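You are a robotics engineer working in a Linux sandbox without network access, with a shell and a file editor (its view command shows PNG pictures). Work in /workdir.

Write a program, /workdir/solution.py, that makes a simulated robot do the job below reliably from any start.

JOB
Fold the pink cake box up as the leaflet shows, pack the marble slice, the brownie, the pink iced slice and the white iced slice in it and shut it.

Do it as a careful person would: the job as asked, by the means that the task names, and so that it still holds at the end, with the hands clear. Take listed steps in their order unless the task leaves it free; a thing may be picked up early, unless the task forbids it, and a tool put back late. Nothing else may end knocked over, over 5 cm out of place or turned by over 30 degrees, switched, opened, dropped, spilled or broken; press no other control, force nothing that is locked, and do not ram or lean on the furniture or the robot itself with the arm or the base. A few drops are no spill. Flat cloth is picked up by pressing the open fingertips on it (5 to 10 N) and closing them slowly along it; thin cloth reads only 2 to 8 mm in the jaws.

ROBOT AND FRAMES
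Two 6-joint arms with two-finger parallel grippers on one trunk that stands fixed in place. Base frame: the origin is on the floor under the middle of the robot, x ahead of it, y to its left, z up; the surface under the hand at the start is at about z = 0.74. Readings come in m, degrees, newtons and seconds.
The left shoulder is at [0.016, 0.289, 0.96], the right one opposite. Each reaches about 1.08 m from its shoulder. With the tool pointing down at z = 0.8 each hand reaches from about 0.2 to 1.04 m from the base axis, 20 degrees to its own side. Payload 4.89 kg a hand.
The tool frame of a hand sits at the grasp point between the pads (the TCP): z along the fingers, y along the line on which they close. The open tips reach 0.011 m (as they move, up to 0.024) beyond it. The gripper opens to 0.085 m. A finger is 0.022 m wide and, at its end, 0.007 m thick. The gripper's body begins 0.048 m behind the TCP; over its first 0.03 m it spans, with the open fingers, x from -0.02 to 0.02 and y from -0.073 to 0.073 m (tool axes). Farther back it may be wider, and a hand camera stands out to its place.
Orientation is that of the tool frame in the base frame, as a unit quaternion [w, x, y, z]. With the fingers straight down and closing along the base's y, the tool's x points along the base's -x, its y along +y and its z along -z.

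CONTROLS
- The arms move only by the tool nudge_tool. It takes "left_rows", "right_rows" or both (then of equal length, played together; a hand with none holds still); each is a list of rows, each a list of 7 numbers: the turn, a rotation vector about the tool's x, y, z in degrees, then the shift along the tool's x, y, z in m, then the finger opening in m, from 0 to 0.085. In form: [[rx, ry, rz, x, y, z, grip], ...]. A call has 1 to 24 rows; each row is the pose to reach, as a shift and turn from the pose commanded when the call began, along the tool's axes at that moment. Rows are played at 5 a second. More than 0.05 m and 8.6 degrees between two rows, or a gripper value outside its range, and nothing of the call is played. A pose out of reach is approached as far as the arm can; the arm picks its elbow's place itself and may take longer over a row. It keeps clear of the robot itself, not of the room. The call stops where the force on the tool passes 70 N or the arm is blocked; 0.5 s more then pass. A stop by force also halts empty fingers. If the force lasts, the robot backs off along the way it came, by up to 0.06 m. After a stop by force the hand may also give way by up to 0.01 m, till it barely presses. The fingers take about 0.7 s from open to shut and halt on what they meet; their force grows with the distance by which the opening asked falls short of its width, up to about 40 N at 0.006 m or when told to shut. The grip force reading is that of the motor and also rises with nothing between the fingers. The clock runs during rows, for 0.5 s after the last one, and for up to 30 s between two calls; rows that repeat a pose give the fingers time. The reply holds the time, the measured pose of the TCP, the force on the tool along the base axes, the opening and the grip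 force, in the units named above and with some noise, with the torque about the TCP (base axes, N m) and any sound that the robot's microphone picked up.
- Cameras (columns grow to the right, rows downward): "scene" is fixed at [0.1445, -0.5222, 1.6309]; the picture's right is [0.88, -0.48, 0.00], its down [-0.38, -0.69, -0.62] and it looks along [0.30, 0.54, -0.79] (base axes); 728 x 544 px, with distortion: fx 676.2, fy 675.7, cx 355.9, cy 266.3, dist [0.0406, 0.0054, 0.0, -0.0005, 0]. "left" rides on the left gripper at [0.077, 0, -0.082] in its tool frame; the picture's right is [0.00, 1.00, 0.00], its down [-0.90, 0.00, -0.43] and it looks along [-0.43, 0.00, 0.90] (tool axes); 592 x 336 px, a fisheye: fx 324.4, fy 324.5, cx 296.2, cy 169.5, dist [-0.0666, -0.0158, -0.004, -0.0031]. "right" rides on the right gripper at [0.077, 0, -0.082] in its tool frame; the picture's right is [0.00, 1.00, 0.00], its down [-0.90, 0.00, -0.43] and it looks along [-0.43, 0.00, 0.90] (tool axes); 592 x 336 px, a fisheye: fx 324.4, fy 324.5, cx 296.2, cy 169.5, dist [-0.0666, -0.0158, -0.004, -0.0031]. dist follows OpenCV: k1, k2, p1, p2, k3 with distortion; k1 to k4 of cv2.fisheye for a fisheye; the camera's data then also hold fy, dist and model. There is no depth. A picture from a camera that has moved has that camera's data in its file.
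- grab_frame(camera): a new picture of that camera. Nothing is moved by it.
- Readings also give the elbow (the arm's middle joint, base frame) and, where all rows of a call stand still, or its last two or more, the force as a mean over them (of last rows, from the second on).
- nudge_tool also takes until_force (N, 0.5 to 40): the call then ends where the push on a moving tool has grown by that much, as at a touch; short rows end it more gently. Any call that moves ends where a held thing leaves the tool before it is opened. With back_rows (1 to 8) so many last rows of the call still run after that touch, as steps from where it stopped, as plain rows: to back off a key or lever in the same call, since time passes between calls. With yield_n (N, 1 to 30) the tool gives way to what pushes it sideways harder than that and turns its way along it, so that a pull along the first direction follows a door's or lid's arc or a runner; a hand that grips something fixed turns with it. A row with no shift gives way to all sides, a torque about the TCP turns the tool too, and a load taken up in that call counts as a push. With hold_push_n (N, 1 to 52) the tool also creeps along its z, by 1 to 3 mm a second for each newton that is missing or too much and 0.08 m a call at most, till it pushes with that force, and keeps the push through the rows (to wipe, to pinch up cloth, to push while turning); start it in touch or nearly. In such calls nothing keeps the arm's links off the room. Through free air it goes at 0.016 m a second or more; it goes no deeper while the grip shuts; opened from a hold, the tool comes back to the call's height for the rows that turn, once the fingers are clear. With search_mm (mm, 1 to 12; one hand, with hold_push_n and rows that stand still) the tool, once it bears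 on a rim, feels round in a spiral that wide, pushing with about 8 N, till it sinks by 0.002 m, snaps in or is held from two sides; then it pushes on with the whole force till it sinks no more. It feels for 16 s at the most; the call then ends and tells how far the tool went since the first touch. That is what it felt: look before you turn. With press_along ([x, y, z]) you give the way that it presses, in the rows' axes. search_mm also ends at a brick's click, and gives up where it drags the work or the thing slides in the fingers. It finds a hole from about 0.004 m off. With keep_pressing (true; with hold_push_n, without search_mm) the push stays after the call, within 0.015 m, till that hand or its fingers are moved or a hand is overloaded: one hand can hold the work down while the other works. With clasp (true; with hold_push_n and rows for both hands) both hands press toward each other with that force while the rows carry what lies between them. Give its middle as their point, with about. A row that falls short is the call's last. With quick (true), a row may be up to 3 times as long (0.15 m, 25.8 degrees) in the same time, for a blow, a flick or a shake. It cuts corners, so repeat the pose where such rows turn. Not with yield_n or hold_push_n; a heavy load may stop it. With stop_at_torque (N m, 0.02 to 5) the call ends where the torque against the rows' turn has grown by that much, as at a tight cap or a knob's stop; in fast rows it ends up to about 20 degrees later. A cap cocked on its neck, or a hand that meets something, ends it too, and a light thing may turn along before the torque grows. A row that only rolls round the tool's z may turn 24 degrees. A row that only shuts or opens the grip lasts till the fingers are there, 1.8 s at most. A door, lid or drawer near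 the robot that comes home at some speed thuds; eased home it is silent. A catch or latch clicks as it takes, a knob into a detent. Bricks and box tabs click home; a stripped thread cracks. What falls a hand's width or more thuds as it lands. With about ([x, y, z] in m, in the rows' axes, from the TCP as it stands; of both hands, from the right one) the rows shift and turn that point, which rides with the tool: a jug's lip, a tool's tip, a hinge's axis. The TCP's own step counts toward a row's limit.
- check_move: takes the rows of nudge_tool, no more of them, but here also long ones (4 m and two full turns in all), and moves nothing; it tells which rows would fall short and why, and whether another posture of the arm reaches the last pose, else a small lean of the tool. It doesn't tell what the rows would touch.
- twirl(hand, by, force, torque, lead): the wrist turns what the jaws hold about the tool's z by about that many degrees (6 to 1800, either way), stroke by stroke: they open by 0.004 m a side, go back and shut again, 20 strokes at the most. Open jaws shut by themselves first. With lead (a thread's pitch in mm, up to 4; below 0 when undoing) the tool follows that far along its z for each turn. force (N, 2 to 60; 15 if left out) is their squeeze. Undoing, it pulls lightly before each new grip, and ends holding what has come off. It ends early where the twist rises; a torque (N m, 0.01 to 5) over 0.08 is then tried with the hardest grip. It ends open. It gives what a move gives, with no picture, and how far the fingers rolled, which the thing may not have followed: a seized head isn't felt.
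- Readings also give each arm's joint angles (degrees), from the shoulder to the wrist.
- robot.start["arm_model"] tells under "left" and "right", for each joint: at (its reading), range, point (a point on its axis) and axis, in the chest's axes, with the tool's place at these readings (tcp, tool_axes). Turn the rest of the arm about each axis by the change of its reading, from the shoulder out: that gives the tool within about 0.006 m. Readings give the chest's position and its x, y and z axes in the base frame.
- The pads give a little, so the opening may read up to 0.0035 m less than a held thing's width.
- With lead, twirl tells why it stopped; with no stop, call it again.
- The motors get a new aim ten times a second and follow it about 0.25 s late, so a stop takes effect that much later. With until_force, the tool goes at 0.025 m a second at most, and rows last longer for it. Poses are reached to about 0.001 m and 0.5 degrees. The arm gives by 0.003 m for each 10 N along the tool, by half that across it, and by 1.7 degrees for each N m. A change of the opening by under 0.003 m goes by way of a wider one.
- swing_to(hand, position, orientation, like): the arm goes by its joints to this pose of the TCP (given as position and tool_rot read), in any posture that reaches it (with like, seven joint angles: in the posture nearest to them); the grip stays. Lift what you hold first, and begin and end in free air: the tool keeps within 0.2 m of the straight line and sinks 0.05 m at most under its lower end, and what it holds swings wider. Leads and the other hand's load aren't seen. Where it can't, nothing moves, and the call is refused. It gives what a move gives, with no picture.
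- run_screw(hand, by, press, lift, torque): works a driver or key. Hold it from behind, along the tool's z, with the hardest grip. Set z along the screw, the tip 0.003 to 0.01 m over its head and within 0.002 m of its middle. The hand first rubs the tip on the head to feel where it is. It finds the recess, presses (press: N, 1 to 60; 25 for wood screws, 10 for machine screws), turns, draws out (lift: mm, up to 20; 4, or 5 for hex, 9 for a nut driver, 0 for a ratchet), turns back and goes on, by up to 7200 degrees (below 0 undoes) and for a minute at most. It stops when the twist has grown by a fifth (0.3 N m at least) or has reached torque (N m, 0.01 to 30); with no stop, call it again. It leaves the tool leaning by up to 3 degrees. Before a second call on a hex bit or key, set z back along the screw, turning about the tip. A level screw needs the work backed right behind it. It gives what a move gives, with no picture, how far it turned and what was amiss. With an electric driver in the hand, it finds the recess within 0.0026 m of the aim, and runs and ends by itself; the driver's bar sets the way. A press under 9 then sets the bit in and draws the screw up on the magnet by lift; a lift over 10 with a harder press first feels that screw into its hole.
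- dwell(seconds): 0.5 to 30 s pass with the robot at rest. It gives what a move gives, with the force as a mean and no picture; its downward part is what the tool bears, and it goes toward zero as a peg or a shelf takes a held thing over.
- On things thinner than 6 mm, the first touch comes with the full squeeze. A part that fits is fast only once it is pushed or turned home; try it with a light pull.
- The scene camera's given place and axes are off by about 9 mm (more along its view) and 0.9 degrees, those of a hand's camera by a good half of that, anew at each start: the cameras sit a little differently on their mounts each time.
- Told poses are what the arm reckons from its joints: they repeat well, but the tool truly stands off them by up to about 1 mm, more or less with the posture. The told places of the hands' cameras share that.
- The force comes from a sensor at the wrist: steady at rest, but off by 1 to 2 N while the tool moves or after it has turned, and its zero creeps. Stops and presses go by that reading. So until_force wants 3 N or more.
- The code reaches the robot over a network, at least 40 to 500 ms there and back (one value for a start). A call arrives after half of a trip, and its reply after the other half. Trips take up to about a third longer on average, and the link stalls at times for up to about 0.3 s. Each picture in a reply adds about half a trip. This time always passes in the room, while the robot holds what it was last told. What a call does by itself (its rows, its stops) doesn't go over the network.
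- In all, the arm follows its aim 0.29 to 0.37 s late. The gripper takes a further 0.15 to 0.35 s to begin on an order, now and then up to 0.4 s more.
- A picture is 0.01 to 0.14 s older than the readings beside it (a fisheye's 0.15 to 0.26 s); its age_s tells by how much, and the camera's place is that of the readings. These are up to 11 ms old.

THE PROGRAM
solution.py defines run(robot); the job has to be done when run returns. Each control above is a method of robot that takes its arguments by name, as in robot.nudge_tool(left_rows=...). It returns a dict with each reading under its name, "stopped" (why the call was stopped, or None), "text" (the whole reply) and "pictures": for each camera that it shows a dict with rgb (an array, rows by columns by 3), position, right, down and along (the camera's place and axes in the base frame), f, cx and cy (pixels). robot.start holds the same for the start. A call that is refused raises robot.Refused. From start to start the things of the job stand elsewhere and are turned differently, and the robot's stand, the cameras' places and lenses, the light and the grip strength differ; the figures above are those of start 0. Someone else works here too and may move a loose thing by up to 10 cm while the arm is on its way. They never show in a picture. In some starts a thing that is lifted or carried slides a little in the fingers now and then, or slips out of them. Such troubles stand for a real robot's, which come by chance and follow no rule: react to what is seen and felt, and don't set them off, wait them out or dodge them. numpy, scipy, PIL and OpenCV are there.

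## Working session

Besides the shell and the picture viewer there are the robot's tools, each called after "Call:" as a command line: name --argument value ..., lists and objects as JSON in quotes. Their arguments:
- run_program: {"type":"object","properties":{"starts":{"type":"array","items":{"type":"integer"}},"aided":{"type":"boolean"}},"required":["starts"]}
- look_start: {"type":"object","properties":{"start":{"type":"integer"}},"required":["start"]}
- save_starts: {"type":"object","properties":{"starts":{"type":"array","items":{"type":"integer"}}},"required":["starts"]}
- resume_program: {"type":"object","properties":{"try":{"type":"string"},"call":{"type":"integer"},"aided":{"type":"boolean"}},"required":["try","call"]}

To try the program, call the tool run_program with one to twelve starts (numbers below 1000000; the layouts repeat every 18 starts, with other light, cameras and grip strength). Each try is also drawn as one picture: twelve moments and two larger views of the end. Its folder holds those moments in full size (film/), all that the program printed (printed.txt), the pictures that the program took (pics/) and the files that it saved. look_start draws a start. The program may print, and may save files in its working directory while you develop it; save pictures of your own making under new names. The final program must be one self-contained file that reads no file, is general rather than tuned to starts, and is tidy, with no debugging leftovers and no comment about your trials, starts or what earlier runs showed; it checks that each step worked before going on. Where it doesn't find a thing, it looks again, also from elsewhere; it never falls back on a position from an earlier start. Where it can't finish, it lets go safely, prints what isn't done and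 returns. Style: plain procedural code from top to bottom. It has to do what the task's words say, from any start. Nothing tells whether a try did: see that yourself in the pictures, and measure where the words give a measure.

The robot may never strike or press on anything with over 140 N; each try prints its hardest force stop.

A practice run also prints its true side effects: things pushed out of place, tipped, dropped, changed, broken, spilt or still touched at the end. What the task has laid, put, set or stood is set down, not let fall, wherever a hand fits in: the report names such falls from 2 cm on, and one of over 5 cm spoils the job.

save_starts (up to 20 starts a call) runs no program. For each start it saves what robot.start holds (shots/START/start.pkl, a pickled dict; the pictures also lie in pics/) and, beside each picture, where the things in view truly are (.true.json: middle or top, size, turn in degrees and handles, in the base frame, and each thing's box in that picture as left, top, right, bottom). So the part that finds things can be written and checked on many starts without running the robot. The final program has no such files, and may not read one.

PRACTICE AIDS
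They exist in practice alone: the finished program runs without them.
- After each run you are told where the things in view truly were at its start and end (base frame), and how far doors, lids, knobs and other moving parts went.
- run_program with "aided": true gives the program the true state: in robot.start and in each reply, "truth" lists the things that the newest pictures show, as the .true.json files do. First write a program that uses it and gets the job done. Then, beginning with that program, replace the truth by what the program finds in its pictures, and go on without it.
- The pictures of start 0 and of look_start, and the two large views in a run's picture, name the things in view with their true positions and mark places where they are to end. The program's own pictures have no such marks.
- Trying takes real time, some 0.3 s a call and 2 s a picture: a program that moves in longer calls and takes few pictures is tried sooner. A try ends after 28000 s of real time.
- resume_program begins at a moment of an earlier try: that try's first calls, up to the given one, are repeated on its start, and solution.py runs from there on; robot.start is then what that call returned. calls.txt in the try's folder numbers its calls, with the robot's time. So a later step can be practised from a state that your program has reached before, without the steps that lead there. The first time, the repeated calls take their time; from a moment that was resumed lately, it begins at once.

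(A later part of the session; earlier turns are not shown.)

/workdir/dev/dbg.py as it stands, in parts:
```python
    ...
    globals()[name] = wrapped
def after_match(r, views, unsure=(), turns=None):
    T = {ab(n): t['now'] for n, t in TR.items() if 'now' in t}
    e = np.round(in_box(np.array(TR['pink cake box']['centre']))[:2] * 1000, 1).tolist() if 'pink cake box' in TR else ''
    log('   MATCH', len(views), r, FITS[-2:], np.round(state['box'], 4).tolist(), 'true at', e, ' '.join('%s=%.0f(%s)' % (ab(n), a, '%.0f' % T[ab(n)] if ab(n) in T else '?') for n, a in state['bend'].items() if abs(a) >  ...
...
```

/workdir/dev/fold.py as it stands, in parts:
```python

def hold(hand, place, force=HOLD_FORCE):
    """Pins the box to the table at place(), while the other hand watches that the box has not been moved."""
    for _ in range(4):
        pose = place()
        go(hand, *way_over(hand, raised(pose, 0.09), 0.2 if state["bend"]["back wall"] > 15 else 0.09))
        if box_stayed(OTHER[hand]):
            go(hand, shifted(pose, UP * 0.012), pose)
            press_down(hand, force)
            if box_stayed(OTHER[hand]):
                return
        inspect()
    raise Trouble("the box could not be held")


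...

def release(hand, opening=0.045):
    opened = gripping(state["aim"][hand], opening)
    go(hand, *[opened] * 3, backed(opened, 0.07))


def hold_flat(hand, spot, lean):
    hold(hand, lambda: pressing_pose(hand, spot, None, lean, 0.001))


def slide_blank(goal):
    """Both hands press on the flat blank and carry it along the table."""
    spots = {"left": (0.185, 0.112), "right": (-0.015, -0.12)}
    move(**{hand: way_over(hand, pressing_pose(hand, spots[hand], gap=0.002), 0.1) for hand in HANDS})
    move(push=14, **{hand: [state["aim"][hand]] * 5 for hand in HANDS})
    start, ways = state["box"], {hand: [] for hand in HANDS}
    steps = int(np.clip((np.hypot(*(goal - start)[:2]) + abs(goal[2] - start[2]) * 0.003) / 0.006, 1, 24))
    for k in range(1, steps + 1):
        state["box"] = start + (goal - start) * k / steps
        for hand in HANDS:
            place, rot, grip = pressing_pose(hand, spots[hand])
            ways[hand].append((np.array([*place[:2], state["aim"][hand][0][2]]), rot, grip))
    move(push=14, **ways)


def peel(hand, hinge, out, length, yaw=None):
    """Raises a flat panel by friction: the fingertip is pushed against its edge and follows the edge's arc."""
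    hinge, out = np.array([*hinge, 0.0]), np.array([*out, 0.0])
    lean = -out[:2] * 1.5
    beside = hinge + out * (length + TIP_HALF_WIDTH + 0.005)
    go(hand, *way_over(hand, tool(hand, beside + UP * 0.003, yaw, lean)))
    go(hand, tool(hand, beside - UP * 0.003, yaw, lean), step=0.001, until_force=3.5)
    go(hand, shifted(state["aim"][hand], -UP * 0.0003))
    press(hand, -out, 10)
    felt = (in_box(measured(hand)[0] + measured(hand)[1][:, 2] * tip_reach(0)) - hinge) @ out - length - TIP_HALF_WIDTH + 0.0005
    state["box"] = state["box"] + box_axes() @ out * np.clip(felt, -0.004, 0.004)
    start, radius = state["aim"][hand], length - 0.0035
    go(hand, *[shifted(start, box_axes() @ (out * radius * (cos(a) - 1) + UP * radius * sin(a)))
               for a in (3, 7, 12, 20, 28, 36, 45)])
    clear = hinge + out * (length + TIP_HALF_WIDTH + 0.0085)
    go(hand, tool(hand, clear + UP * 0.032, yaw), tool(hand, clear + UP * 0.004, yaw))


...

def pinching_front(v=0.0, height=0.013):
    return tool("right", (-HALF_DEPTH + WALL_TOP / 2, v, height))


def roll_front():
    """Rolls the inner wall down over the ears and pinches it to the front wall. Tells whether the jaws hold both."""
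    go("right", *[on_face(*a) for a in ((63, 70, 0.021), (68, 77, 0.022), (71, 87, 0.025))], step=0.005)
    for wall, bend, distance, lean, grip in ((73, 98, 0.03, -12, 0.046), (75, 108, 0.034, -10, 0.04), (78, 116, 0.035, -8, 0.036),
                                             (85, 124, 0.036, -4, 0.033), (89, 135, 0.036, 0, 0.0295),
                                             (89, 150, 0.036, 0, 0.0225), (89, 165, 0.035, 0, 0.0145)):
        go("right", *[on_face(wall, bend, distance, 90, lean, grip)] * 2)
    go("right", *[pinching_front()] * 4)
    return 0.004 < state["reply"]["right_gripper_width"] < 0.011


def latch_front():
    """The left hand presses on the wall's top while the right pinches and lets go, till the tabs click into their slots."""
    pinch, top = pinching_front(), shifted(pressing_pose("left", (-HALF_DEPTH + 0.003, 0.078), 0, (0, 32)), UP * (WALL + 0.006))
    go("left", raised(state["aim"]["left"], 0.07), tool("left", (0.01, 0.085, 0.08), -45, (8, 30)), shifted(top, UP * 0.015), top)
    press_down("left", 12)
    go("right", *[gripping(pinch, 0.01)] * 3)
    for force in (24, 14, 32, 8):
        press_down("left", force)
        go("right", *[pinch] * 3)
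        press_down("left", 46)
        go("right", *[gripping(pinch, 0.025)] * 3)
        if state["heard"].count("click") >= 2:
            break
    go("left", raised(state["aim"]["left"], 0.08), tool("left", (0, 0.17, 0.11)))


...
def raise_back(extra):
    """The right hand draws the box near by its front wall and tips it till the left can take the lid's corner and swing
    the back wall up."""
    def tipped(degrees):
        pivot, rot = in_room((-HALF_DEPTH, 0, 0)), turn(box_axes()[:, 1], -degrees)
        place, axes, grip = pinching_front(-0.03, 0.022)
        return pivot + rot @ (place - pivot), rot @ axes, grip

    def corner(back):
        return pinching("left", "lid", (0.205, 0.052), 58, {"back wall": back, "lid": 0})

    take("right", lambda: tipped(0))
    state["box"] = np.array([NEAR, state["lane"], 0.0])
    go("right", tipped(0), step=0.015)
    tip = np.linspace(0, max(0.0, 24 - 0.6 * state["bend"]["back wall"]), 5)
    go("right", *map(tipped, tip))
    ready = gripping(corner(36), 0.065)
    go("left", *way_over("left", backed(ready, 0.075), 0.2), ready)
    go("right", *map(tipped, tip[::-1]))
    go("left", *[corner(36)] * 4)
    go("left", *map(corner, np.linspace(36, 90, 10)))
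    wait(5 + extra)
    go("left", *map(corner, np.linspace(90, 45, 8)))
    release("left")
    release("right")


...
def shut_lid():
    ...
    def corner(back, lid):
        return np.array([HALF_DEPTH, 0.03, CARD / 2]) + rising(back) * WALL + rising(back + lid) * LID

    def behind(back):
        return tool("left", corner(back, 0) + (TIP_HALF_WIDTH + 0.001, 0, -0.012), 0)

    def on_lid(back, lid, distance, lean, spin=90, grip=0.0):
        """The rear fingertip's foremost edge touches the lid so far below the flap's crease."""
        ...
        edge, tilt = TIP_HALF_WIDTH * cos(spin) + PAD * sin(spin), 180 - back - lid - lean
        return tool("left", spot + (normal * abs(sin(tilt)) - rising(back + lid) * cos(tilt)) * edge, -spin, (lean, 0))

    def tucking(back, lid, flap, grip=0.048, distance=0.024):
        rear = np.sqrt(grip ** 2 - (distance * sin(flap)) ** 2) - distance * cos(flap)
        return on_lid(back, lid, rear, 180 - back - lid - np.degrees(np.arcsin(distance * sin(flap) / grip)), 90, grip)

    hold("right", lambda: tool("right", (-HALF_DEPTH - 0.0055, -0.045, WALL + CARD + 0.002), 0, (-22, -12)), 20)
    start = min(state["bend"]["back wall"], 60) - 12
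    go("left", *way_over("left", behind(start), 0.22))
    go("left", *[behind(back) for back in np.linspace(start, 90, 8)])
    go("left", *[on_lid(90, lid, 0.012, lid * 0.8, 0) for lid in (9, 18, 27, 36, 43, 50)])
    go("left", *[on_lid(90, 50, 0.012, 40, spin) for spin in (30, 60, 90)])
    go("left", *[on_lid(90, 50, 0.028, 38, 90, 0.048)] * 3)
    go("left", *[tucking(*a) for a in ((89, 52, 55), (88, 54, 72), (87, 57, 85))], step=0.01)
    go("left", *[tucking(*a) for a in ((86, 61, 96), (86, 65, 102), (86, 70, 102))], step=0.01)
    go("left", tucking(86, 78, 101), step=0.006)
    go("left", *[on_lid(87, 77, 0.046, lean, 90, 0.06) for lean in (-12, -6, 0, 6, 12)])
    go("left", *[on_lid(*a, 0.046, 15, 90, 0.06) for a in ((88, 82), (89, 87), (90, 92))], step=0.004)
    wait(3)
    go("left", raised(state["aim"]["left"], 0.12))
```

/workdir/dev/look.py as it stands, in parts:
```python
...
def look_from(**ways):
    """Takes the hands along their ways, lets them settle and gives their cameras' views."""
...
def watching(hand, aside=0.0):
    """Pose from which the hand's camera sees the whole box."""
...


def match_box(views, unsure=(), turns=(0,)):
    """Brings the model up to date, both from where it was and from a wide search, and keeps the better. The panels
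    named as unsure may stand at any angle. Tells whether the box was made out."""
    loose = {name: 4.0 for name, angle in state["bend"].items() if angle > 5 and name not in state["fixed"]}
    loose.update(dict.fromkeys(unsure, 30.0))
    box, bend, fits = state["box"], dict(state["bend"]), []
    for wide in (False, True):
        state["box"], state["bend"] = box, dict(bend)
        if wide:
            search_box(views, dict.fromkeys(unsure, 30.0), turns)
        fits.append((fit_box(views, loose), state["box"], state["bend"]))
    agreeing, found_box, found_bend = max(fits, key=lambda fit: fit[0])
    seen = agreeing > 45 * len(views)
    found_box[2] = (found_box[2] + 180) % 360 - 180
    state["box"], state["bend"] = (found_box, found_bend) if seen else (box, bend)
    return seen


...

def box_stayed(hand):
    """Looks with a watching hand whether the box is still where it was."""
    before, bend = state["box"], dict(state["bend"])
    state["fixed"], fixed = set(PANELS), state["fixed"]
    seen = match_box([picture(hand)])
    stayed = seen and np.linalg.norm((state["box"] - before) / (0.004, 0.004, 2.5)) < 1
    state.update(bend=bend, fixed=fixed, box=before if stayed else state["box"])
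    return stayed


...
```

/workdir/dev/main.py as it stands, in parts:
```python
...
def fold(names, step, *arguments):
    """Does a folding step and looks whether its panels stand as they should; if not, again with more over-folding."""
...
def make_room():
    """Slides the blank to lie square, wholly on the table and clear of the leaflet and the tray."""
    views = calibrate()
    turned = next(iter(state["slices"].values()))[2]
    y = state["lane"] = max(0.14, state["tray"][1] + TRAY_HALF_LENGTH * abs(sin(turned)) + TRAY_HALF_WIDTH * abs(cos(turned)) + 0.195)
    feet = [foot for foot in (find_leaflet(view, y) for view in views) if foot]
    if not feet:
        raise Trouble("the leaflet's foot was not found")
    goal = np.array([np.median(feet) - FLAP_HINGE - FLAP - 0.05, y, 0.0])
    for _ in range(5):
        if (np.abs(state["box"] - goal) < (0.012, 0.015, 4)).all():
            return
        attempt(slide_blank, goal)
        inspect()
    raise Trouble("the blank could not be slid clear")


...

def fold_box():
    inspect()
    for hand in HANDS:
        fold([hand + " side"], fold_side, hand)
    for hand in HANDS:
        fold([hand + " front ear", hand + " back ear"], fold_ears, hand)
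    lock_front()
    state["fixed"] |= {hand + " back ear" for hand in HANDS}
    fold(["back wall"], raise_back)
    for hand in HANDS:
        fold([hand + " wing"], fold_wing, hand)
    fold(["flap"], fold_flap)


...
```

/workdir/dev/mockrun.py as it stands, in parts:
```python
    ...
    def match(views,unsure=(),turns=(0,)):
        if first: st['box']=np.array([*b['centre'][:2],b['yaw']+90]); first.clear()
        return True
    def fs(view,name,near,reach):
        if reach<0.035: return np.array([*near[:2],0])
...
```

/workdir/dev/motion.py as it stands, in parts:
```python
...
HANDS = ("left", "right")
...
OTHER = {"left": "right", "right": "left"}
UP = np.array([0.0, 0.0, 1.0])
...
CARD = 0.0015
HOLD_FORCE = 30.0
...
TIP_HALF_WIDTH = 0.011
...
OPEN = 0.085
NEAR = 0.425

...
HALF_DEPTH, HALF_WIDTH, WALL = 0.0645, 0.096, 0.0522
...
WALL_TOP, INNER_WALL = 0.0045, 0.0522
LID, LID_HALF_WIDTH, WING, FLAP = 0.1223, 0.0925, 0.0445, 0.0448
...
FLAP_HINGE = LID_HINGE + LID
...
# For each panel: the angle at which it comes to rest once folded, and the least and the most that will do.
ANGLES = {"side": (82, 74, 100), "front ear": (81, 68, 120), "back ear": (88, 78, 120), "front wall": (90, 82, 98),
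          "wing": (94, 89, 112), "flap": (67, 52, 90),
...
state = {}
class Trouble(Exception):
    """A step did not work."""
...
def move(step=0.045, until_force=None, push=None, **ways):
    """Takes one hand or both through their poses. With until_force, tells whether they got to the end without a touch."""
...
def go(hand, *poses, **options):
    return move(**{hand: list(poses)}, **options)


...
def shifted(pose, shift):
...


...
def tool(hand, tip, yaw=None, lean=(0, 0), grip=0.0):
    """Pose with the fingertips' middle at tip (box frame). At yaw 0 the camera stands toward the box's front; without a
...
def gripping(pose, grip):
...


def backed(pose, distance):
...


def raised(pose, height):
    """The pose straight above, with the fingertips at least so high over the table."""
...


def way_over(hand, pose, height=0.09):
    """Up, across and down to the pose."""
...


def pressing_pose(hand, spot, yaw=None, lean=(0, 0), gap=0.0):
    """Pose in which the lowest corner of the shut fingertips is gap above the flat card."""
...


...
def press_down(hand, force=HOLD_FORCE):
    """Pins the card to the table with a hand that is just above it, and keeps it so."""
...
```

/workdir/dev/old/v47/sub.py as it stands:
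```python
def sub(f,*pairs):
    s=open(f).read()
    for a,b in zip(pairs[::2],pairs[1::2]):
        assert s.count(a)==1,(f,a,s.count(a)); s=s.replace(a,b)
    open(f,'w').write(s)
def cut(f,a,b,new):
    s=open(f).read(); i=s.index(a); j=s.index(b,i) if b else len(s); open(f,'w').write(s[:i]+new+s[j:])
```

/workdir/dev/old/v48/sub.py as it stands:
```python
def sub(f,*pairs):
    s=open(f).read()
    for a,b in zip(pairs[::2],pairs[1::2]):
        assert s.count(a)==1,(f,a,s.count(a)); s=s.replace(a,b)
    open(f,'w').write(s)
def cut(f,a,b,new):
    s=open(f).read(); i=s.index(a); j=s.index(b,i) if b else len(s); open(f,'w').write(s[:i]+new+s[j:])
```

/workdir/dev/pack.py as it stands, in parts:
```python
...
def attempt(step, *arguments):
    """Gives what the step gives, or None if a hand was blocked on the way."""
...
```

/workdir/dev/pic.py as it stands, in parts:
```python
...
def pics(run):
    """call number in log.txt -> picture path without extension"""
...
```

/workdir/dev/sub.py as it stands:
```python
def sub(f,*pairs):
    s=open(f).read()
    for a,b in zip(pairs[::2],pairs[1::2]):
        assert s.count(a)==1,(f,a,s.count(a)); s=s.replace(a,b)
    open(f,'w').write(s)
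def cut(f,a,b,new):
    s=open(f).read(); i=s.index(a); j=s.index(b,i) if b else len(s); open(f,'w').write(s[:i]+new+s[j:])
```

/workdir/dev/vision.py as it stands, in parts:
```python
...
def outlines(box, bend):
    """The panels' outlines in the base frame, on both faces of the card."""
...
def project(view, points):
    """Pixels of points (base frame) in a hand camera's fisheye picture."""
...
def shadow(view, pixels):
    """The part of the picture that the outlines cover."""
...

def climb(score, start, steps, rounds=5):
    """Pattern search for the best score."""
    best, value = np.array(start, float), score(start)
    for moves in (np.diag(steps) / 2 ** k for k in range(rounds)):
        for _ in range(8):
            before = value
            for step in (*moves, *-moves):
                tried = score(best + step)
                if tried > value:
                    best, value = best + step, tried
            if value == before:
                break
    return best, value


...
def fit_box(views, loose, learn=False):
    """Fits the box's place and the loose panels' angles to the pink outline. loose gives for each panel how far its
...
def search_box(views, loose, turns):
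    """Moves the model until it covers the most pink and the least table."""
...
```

```bash
cd /workdir/dev; cat sv.py | head -20; ls ../runs/054_start22/pics | tail -4; cat > t12.py <<'E'
import sys,glob,pickle,json,numpy as np,cv2
from PIL import Image
G={}; exec(open('/workdir/solution.py').read(),G); st=G['state']
def load(run,n,hand):
    f=f'/workdir/runs/{run}/pics/{n:03d}_{hand}'
    d=json.load(open(f+'.json')); d={k:(np.array(v) if isinstance(v,list) else v) for k,v in d.items()}; d['rgb']=np.array(Image.open(f+'.png').convert('RGB')); return G['view_of'](hand,d)
def stray(view):
    mask=G['shadow'](view,G['project'](view,G['outlines'](st['box'],st['bend'])))
    _,lab=cv2.connectedComponents(np.uint8(view['vote']>0)|mask)
    out=(lab==lab[mask>0].max())&(cv2.dilate(mask,np.ones((7,7)))==0)
    return out.sum()/mask.sum(), (view['vote'][mask>0]<0).mean()
if __name__=='__main__':
  for run in sys.argv[1:]:
    o=[]
    for f in sorted(glob.glob(f'/workdir/runs/{run}/state_*.pkl')):
        n=int(f[-7:-4]); st.clear(); st.update(pickle.load(open(f,'rb')))
        r=[stray(load(run,n-1,'left')),stray(load(run,n,'right'))]
        o.append('%d:%.0f/%.0f'%(n,100*max(a for a,b in r),100*max(b for a,b in r)))
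    print(run,' '.join(o))
E
python3 t12.py $(ls ../runs | grep -E '^05[34]')
```

```text
"""offline slice vision on a run's pictures"""
import json,pickle,glob,numpy as np,cv2
from PIL import Image
from pic import pics
exec(open('motion.py').read()+open('vision.py').read()+open('vision2.py').read())
def load(run,n):
    f=pics(run)[n]; j=json.load(open(f+'.json')); j['rgb']=np.array(Image.open(f+'.png').convert('RGB'))
    for k in('position','right','down','along'): j[k]=np.array(j[k])
    S=sorted(glob.glob(f'/workdir/runs/{run}/state_*.pkl')); S=[s for s in S if int(s[-7:-4])<=n] or S[:1]
    state.update(pickle.load(open(S[-1],'rb')))
    return view_of('left' if 'left' in f.split('/')[-1] else 'right',j)
337_left.json
337_left.png
338_right.json
338_right.pngTraceback (most recent call last):
  File "/workdir/dev/t12.py", line 17, in <module>
    r=[stray(load(run,n-1,'left')),stray(load(run,n,'right'))]
             ~~~~^^^^^^^^^^^^^^^^
  File "/workdir/dev/t12.py", line 6, in load
    d=json.load(open(f+'.json')); d={k:(np.array(v) if isinstance(v,list) else v) for k,v in d.items()}; d['rgb']=np.array(Image.open(f+'.png').convert('RGB')); return G['view_of'](hand,d)
                ~~~~^^^^^^^^^^^
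FileNotFoundError: [Errno 2] No such file or directory: '/workdir/runs/053_start20/pics/144_left.json'
```

```bash
cd /workdir/dev; cat pic.py | head -12; python3 - <<'E'
from sub import *
sub('t12.py',"f=f'/workdir/runs/{run}/pics/{n:03d}_{hand}'","f=pics(run)[n]","import sys,","from pic import pics\nimport sys,")
E
python3 t12.py $(ls ../runs | grep -E '^054')
```

```text
import glob,re
def pics(run):
    """call number in log.txt -> picture path without extension"""
    F=sorted(glob.glob(f'/workdir/runs/{run}/pics/*.png')); F=[f for f in F if not f.split('/')[-1].startswith('000')]
    L=[int(l.split()[0]) for l in open(f'/workdir/runs/{run}/log.txt') if re.search(r' pic (left|right)',l)]
    assert len(F)>=len(L),(len(F),len(L))
    return {n:f[:-4] for n,f in zip(L,F)}
054_start18 34:0/2 38:0/2 56:0/2 75:0/2 91:0/2 107:0/2 146:0/2 163:0/2 175:0/2 187:0/2 201:0/3 274:0/9 295:0/3
054_start19 34:0/1 38:0/1 56:0/1 74:0/1 90:0/1 106:0/1 143:0/1 160:3/1 172:3/1 184:4/1 198:0/1 274:0/7 295:0/2
054_start21 34:0/2 41:0/2 45:0/2 63:0/2 81:0/2 97:0/2 113:0/2 151:0/2 168:0/2 180:0/2 192:0/2 206:0/2 282:0/8 303:0/3
054_start22 34:0/1 38:0/1 56:0/1 74:0/1 90:0/1 106:0/1 144:0/1 161:3/1 173:3/2 185:4/1 199:0/2 272:0/8 295:78/14
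054_start24 34:0/3 38:0/3 56:0/3 74:0/4 90:0/4 106:0/4 145:0/3 162:3/2 174:3/2 186:3/3 200:0/3 273:0/9 294:0/4
054_start28 34:0/1 38:0/1 56:0/1 74:0/1 90:0/1 106:0/1 144:0/1 161:0/1 173:0/2 185:0/1 199:0/2 275:0/6 296:0/2
```

```bash
cd /workdir/dev; python3 - <<'E'
from sub import *
sub('vision.py','''def climb(''','''def stray_pink(view):
    """How much pink adjoins the model outside its outline, as a share of the model's area."""
    mask = shadow(view, project(view, outlines(state["box"], state["bend"])))
    patches = cv2.connectedComponents(np.uint8(view["vote"] > 0) | mask)[1]
    outside = np.isin(patches, patches[mask > 0]) & (cv2.dilate(mask, np.ones((7, 7))) == 0)
    return outside.sum() / max(mask.sum(), 1)


def climb(''')
cut('look.py','def match_box','def box_stayed','''def match_box(views, expected=None, turns=(0,)):
    """Brings the model up to date, both from where it was and by a wide search, and keeps the better. expected: the
    angles that the last step should have given its panels. Tells whether the box was made out."""
    def fitted(angles, wide):
        state["box"], state["bend"] = box, {**bend, **angles}
        if wide:
            search_box(views, unsure, turns)
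        agreeing = fit_box(views, {**loose, **unsure})
        state["box"][2] = (state["box"][2] + 180) % 360 - 180
        return agreeing * (max(map(stray_pink, views)) < 0.15), state["box"], state["bend"]

    box, bend, unsure = state["box"], state["bend"], dict.fromkeys(expected or (), 30.0)
    loose = {name: 4.0 for name, angle in bend.items() if angle > 5 and name not in state["fixed"]}
    for angles in (expected, {}) if expected else ({},):
        agreeing, state["box"], state["bend"] = max(fitted(angles, False), fitted(angles, True), key=lambda fit: fit[0])
        if agreeing > 45 * len(views):
            return True
    state["box"], state["bend"] = box, bend
    return False


def inspect(expected=None):
    """Both hands rise and look at the box."""
    for aside in (0.0, 0.1, 0.05):
        views = look_from(**{hand: way_over(hand, watching(hand, aside), 0.2) for hand in HANDS})
        if match_box(views, expected, (0,) if aside == 0 else (0, -40, 40)):
            return
    raise Trouble("the box is out of sight")


''')
sub('motion.py','"front ear": (81, 68, 120), "back ear": (88, 78, 120)','"front ear": (81, 68, 180), "back ear": (88, 78, 180)')
sub('fold.py','''    def behind(back):
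        return tool("left", corner(back, 0) + (TIP_HALF_WIDTH + 0.001, 0, -0.012), 0)

''','','''    def tucking(''','''    def behind(back, lid):
        if back + lid > 90:
            return on_lid(back, lid, 0.012, (back + lid - 90) * 0.8, 0)
        return tool("left", corner(back, lid) + (TIP_HALF_WIDTH + 0.001, 0, -0.012), 0)

    def tucking(''','''    start = min(state["bend"]["back wall"], 60) - 12
    go("left", *way_over("left", behind(start), 0.22))
    go("left", *[behind(back) for back in np.linspace(start, 90, 8)])
    go("left", *[on_lid(90, lid, 0.012, lid * 0.8, 0) for lid in (9, 18, 27, 36, 43, 50)])
''','''    start, rest = min(state["bend"]["back wall"], 60) - 12, np.clip(state["bend"]["lid"], 0, 50)
    go("left", *way_over("left", behind(start, rest), 0.22))
    go("left", *[behind(back, rest) for back in np.linspace(start, 90, 8)])
    go("left", *[behind(90, lid) for lid in np.linspace(rest, 50, 7)[1:]])
''','''((89, 52, 55), (88, 54, 72), (87, 57, 85))''','''((89, 52, 55), (88, 54, 72), (86, 57, 88))''',
'''((86, 61, 96), (86, 65, 102), (86, 70, 102))''','''((85, 61, 100), (84, 66, 108), (84, 72, 109))''',
'''tucking(86, 78, 101)''','''tucking(84, 81, 107)''')
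sub('dbg.py',"def after_match(r, views, unsure=(), turns=None):\n","def after_match(r, views, unsure=(), turns=None):\n    unsure = unsure or ()\n")
sub('mockrun.py',"        return True\n","        st['bend'].update(unsure or {}); return True\n")
E
./b.sh dbg.py; python3 mockrun.py 0 9; for d in ../runs/054* ../runs/048*; do echo -n "$(basename $d): "; awk '/pick_slice/{exit} {print}' $d/log.txt | grep -o -E ' (ms|brownie|pis|wis|cft)=' | sort | uniq -c | tr -d '\n' | tr -s ' '; echo; done
python3 res.py 'state["bend"].update({"back wall": 38, "lid": 0, "flap": 70})
if n > 290: inspect({"back wall": 88, "lid": 92, "flap": 87})
shut_box()' 054_start22:295 054_start22:272
```

```text
0 t=513 calls=221 [0.425 0.14  0.   ]  
9 t=516 calls=221 [0.425 0.23  0.   ]  
054_start18:  1 brownie= 1 cft= 1 ms= 1 pis= 1 wis=
054_start19:  1 brownie= 1 cft= 1 ms= 1 pis= 1 wis=
054_start21:  1 brownie= 1 cft= 1 ms= 1 pis= 1 wis=
054_start22:  1 brownie= 1 cft= 1 ms= 1 pis= 1 wis=
054_start24:  1 brownie= 1 cft= 1 ms= 1 pis= 1 wis=
054_start28:  1 brownie= 1 cft= 1 ms= 1 pis= 1 wis=
048_start20:  1 brownie= 1 cft= 1 ms= 1 pis= 1 wis=
048_start23:  1 brownie= 1 cft= 1 ms= 1 pis= 1 wis=
048_start25:  1 brownie= 1 cft= 1 ms= 1 pis= 1 wis=
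048_start26:  2 brownie= 2 cft= 2 ms= 2 pis= 2 wis=
048_start27:  1 brownie= 1 cft= 1 ms= 1 pis= 1 wis=
```

Call:
resume_program --try "054_start22" --call 295 --aided true

```text
start 22: the program ran to its end; ended at 576 s after 26 calls; force stops 0; side effects: none; picture: runs/055_start22/film.png
truly, at the start (base frame, m): pink cake box middle [0.373, 0.196, 0.741], turned -64.0 degrees; marble slice middle [0.384, -0.076, 0.755], turned -91.0 degrees; pink cake box inside top [0.374, 0.196, 0.742], turned -64.0 degrees; brownie middle [0.383, -0.16, 0.755], turned -91.0 degrees; pink iced slice middle [0.483, -0.162, 0.755], turned -91.0 degrees; white iced slice middle [0.484, -0.078, 0.755], turned -91.0 degrees; box leaflet middle [0.851, 0.223, 0.873], turned -90.0 degrees; pink cake box lid flap middle [0.607, 0.31, 0.741], turned to -0.0 degrees (shut 90.0, open 0.0); pink cake box lid middle [0.533, 0.273, 0.741], turned to 0.0 degrees (shut 90.0, open 0.0); pink cake box right lid wing middle [0.585, 0.174, 0.741], turned to 0.0 degrees (shut 90.0, open 0.0); cake finger tray middle [0.433, -0.119, 0.745], turned -91.0 degrees; pink cake box left lid wing middle [0.487, 0.376, 0.741], turned to 0.0 degrees (shut 90.0, open 0.0); pink cake box back wall middle [0.454, 0.235, 0.741], turned to -0.0 degrees (shut 90.0, open 0.0); pink cake box right back ear middle [0.507, 0.125, 0.741], turned to 0.0 degrees (shut 90.0, open 0.0); pink cake box left back ear middle [0.4, 0.344, 0.741], turned to 0.0 degrees (shut 90.0, open 0.0); pink cake box right side middle [0.426, 0.086, 0.741], turned to -0.0 degrees (shut 90.0, open 0.0)
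truly, at the end (base frame, m): pink cake box right lid wing middle [0.432, 0.096, 0.772], turned to 92.1 degrees (shut 90.0, open 0.0); pink cake box left lid wing middle [0.414, 0.279, 0.772], turned to 92.1 degrees (shut 90.0, open 0.0); pink cake box lid middle [0.426, 0.188, 0.792], turned to 93.4 degrees (shut 90.0, open 0.0); pink cake box right side middle [0.429, 0.092, 0.767], turned to 89.5 degrees (shut 90.0, open 0.0); pink cake box left side middle [0.411, 0.283, 0.767], turned to 89.5 degrees (shut 90.0, open 0.0); pink cake box wall top middle [0.358, 0.182, 0.793], turned to 85.7 degrees (shut 90.0, open 0.0); pink cake box back wall middle [0.486, 0.194, 0.767], turned to 87.8 degrees (shut 90.0, open 0.0); pink cake box lid flap middle [0.364, 0.182, 0.768], turned to 86.5 degrees (shut 90.0, open 0.0); pink cake box inner wall middle [0.361, 0.182, 0.768], turned to 93.5 degrees (shut 90.0, open 0.0); pink cake box front wall middle [0.356, 0.181, 0.767], turned to 89.5 degrees (shut 90.0, open 0.0); cake finger tray middle [0.433, -0.119, 0.745], turned -91.0 degrees; box leaflet middle [0.851, 0.223, 0.873], turned -90.0 degrees
truly, parts that move: pink cake box lid flap turns from 90 (shut) to 0 (open) degrees: -0 at the start, -0.2 to 127.2 on the way, 86.5 at the end; pink cake box lid turns from 90 (shut) to 0 (open) degrees: 0 at the start, -1.5 to 93.6 on the way, 93.4 at the end; pink cake box right lid wing turns from 90 (shut) to 0 (open) degrees: 0 at the start, 0 to 159.1 on the way, 92.1 at the end; pink cake box left lid wing turns from 90 (shut) to 0 (open) degrees: 0 at the start, 0 to 160.1 on the way, 92.1 at the end; pink cake box back wall turns from 90 (shut) to 0 (open) degrees: -0 at the start, -2.3 to 87.8 on the way, 87.8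 at the end; pink cake box right back ear turns from 90 (shut) to 0 (open) degrees: 0 at the start, -5.3 to 157.9 on the way, 89.5 at the end; pink cake box left back ear turns from 90 (shut) to 0 (open) degrees: 0 at the start, -8.9 to 156.7 on the way, 89.5 at the end; pink cake box right side turns from 90 (shut) to 0 (open) degrees: -0 at the start, -0.1 to 140.2 on the way, 89.5 at the end
```

```bash
cd /workdir; grep -v ' pic ' runs/055_start22/log.txt | sed -E 's/ (ms|brownie|pis|wis)=[^ ]*//g; s/ (wt|iw|ls|rs|lfe|rfe|lbe|rbe)=[0-9]+\([^)]*\)//g' | cut -c1-170
```

```text
296  t531 | box=[3,1,1]/-0/t0 lbe=89 lw=94 ls=89 lid=37 flap=69 rbe=89 rfe=90 rw=93 rs=89 wt=86
297 inspect t533 L[50.1,99.7,249.1] g85.1 R[49.5,-99.7,249.8] g84.8 | lfe=90
298 inspect t534 |
   MATCH 2 True [438,677] [0.4178,0.1855,5.2594] true at [2.3,1.3] fw=90(?) bw=46(?) lid=38(37) flap=69(69) lw=95(94) rw=99(93)
   SAVED 300
301 shut_lid/hold t539 R[-69.9,-43.9,90.2] g0.0 | fw=90 iw=93
   MATCH 1 True [327,327] [0.418,0.1857,5.2985] true at [2.1,1.2] 
303 shut_lid/hold t540 R[-70.9,-45.3,55.9] g0.0 |
304 hold/press_down t543 R[-69.6,-45.0,50.1] g0.0 Fr[-3,-2,21] | fw=91 iw=94
   MATCH 1 True [312,312] [0.4182,0.1856,5.1906] true at [1.9,1.3] 
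306 shut_box/shut_lid t546 L[158.8,28.8,134.6] g0.0 Fr[-3,-1,21] |
307 shut_box/shut_lid t550 L[7.0,29.2,134.7] g0.0 Fl[4,-2,2] Fr[-3,0,21] | lw=93 lid=52 rw=92
308 shut_box/shut_lid t553 L[-11.3,29.9,117.2] g0.0 Fl[4,-2,1] Fr[-2,-1,20] | fw=90 lw=92 lid=59 rw=93
309 shut_box/shut_lid t556 L[-14.6,29.5,121.0] g0.0 Fr[-3,-1,21] | lid=56
310 shut_box/shut_lid t557 L[-26.7,29.7,128.9] g47.7 Fr[-2,-1,21] | lid=58
311 shut_box/shut_lid t559 L[-20.6,29.8,106.5] g47.7 Fr[-2,-1,20] | lid=60 flap=75
312 shut_box/shut_lid t560 L[-19.8,29.6,81.6] g48.0 Fr[-2,-1,20] | box=[2,2,1]/-0/t0 lid=70 flap=108 rw=92
313 shut_box/shut_lid t562 L[-23.7,29.9,67.1] g48.0 Fr[-2,-1,20] | lid=78
314 shut_box/shut_lid t564 L[-35.3,30.0,81.7] g60.0 Fr[-2,0,20] | flap=96
315 shut_box/shut_lid t566 L[-40.5,29.8,59.5] g60.0 Fr[-2,0,20] | ls=90 lid=94 flap=87
316 shut_box/shut_lid t569 Fr[-2,0,20] |
317 shut_box/shut_lid t570 L[-41.1,29.7,119.6] g60.0 Fr[-1,0,20] | rs=90
318 shut_box/inspect t574 L[50.6,100.4,249.4] g84.8 R[47.7,-100.9,246.4] g85.1 | box=[2,2,1]/1/t0 bw=88 lbe=90 lid=93 rbe=90
319 shut_box/inspect t576 |
   MATCH 2 True [607,543] [0.4179,0.1863,5.4437] true at [2.3,1.5] fw=90(90) bw=86(88) lid=93(93) flap=87(86) lw=94(92) rw=98(92)
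   SAVED 321
```

```bash
cd /workdir; grep -n ' cft=' runs/048_start26/log.txt | cut -c1-420; ls runs | tail -3
```

```text
1:1 find_things/find_blank t3 L[500.0,239.8,300.2] g85.1 R[449.4,-259.9,280.3] g85.1 | brownie=[475,-316,16]/-77/t1 cft=[423,-276,6]/-77/t1 ms=[393,-334,16]/-77/t1 box=[362,46,1]/-22/t0 rw=-0 pis=[453,-218,17]/-77/t1 wis=[371,-237,17]/-77/t1
260:214 pack/hover_over t418 R[-32.1,-474.3,72.9] g85.1 | cft=[-4,-412,5]/-75/t0
054_start24
054_start28
055_start22
```

```bash
cd /workdir/dev; python3 - <<'E'
from sub import *
cut('fold.py','def hold(hand','def peel(','''def release(hand, opening=0.045):
    opened = gripping(state["aim"][hand], opening)
    go(hand, *[opened] * 3, backed(opened, 0.07))


def pinch(hand, pose):
    """Closes the jaws on the card, if the other hand sees that the box has not been moved. Tells whether they hold it."""
    ready = gripping(pose, 0.045)
    go(hand, *way_over(hand, backed(ready, 0.07), 0.22))
    if not box_stayed(OTHER[hand]):
        return False
    go(hand, ready, *[pose] * 4)
    if CARD / 2 < state["reply"][hand + "_gripper_width"] < 0.012:
        return True
    release(hand)
    return False


def pinching_front(v=-0.03, height=0.022):
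    return tool("right", (-HALF_DEPTH + WALL_TOP / 2, v, height))


def carry_box():
    """Draws the box to its place by the locked front wall."""
    if pinch("right", pinching_front()):
        state["box"] = state["place"].copy()
        go("right", pinching_front(), step=0.015)
        release("right")


def slide_blank():
    """Both hands press on the blank and carry it along the table to its place."""
    spots = {"left": (0.185, 0.112), "right": (0.01, -0.05)}
    move(**{hand: way_over(hand, pressing_pose(hand, spots[hand], gap=0.14), 0.14) for hand in HANDS})
    if not box_stayed("left"):
        return
    move(**{hand: [pressing_pose(hand, spots[hand], gap=0.002)] for hand in HANDS})
    move(push=14, **{hand: [state["aim"][hand]] * 5 for hand in HANDS})
    start, change, ways = state["box"], state["place"] - state["box"], {hand: [] for hand in HANDS}
    steps = int(np.clip((np.hypot(*change[:2]) + abs(change[2]) * 0.003) / 0.006, 1, 24))
    for k in range(1, steps + 1):
        state["box"] = start + change * k / steps
        for hand in HANDS:
            place, rot, grip = pressing_pose(hand, spots[hand])
            ways[hand].append((np.array([*place[:2], state["aim"][hand][0][2]]), rot, grip))
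    move(push=14, **ways)


def bring_to_place(leeway=(0.02, 0.02, 8)):
    for _ in range(6):
        if (np.abs(state["box"] - state["place"]) < leeway).all():
            return
        attempt(carry_box if "front wall" in state["fixed"] else slide_blank)
        inspect()
    raise Trouble("the box could not be brought to its place")


def hold(hand, place, force=HOLD_FORCE):
    """Pins the box to the table at place(), while the other hand watches that the box has not been moved."""
    for _ in range(4):
        bring_to_place()
        pose = place()
        go(hand, *way_over(hand, raised(pose, 0.09), 0.2 if state["bend"]["back wall"] > 15 else 0.09))
        if box_stayed(OTHER[hand]):
            go(hand, shifted(pose, UP * 0.012), pose)
            press_down(hand, force)
            if box_stayed(OTHER[hand]):
                return
        inspect()
    raise Trouble("the box could not be held")


def hold_flat(hand, spot, lean):
    hold(hand, lambda: pressing_pose(hand, spot, None, lean, 0.001))


def take(hand, place):
    for _ in range(4):
        bring_to_place()
        if pinch(hand, place()):
            return
        inspect()
    raise Trouble("the box could not be taken hold of")


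''')
sub('fold.py','''def pinching_front(v=0.0, height=0.013):
    return tool("right", (-HALF_DEPTH + WALL_TOP / 2, v, height))


''','','go("right", *[pinching_front()] * 4)','go("right", *[pinching_front(0, 0.013)] * 4)',
'''    pinch, top = pinching_front(), shifted(pressing_pose("left", (-HALF_DEPTH + 0.003, 0.078), 0, (0, 32)), UP * (WALL + 0.006))
''','''    shut = pinching_front(0, 0.013)
    top = shifted(pressing_pose("left", (-HALF_DEPTH + 0.003, 0.078), 0, (0, 32)), UP * (WALL + 0.006))
''','gripping(pinch, 0.01)','gripping(shut, 0.01)','*[pinch] * 3','*[shut] * 3','gripping(pinch, 0.025)','gripping(shut, 0.025)',
'''"""The right hand draws the box near by its front wall and tips it till the left can take the lid's corner and swing
    the back wall up."""''','''"""The right hand tips the box by its front wall till the left can take the lid's corner and swing the back wall up."""''',
'pinching_front(-0.03, 0.022)\n        return','pinching_front()\n        return',
'''    take("right", lambda: tipped(0))
    state["box"] = np.array([NEAR, state["lane"], 0.0])
    go("right", tipped(0), step=0.015)
''','''    take("right", pinching_front)
''')
sub('motion.py','NEAR = 0.425','NEAR = 0.42')
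sub('main.py','y = state["lane"] = max','y = max','''    goal = np.array([np.median(feet) - FLAP_HINGE - FLAP - 0.05, y, 0.0])
    for _ in range(5):
        if (np.abs(state["box"] - goal) < (0.012, 0.015, 4)).all():
            return
        attempt(slide_blank, goal)
        inspect()
    raise Trouble("the blank could not be slid clear")
''','''    state["place"] = np.array([np.median(feet) - FLAP_HINGE - FLAP - 0.05, y, 0.0])
    inspect()
    bring_to_place((0.012, 0.015, 4))
''','''def fold_box():
    inspect()
''','''def fold_box():
''','''    fold(["back wall"], raise_back)
''','''    state["place"][0] = NEAR
    fold(["back wall"], raise_back)
''')
E
./b.sh dbg.py; (python3 mockrun.py 0 1 2 3 4 5 6 7 8 > /tmp/a.txt & python3 mockrun.py 9 10 11 12 13 14 15 16 17 > /tmp/b.txt; wait); cat /tmp/a.txt /tmp/b.txt | cut -c1-300
```

```text
0 t=526 calls=227 [0.42 0.14 0.  ]  
1 t=514 calls=221 [0.43  0.157 0.   ]  
2 t=526 calls=227 [0.42 0.14 0.  ]  
3 t=529 calls=227 [0.42  0.153 0.   ]  
4 t=510 calls=221 [0.417 0.173 0.   ]  
5 t=510 calls=221 [0.426 0.183 0.   ]  
6 t=512 calls=221 [0.418 0.153 0.   ]  
7 t=527 calls=227 [0.42 0.14 0.  ]  
8 t=518 calls=221 [0.433 0.14  0.   ]  
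9 t=528 calls=227 [0.42 0.23 0.  ]  
10 t=528 calls=227 [0.42  0.212 0.   ]  
11 t=511 calls=221 [0.434 0.181 0.   ]  
12 t=525 calls=227 [0.42 0.14 0.  ]  
13 t=527 calls=227 [0.42  0.178 0.   ]  
14 t=530 calls=227 [0.42 0.14 0.  ]  
15 t=528 calls=227 [0.42  0.187 0.   ]  
16 t=514 calls=221 [0.417 0.14  0.   ]  
17 t=526 calls=227 [0.42  0.169 0.   ]  
```

```bash
cd /workdir/dev; for n in 0.441 0.399; do sed -i "s/^NEAR = .*/NEAR = $n/" motion.py; ./b.sh dbg.py; python3 mockrun.py 2 9 | cut -c1-300; done; sed -i "s/^NEAR = .*/NEAR = 0.42/" motion.py; ./b.sh dbg.py; cp motion.py vision.py vision2.py look.py fold.py pack.py main.py dbg.py old/v54/
```

```text
2 t=525 calls=227 [0.441 0.14  0.   ]  
9 t=527 calls=227 [0.441 0.23  0.   ]  
2 t=526 calls=227 [0.399 0.14  0.   ]  
9 t=528 calls=227 [0.399 0.23  0.   ]  
```

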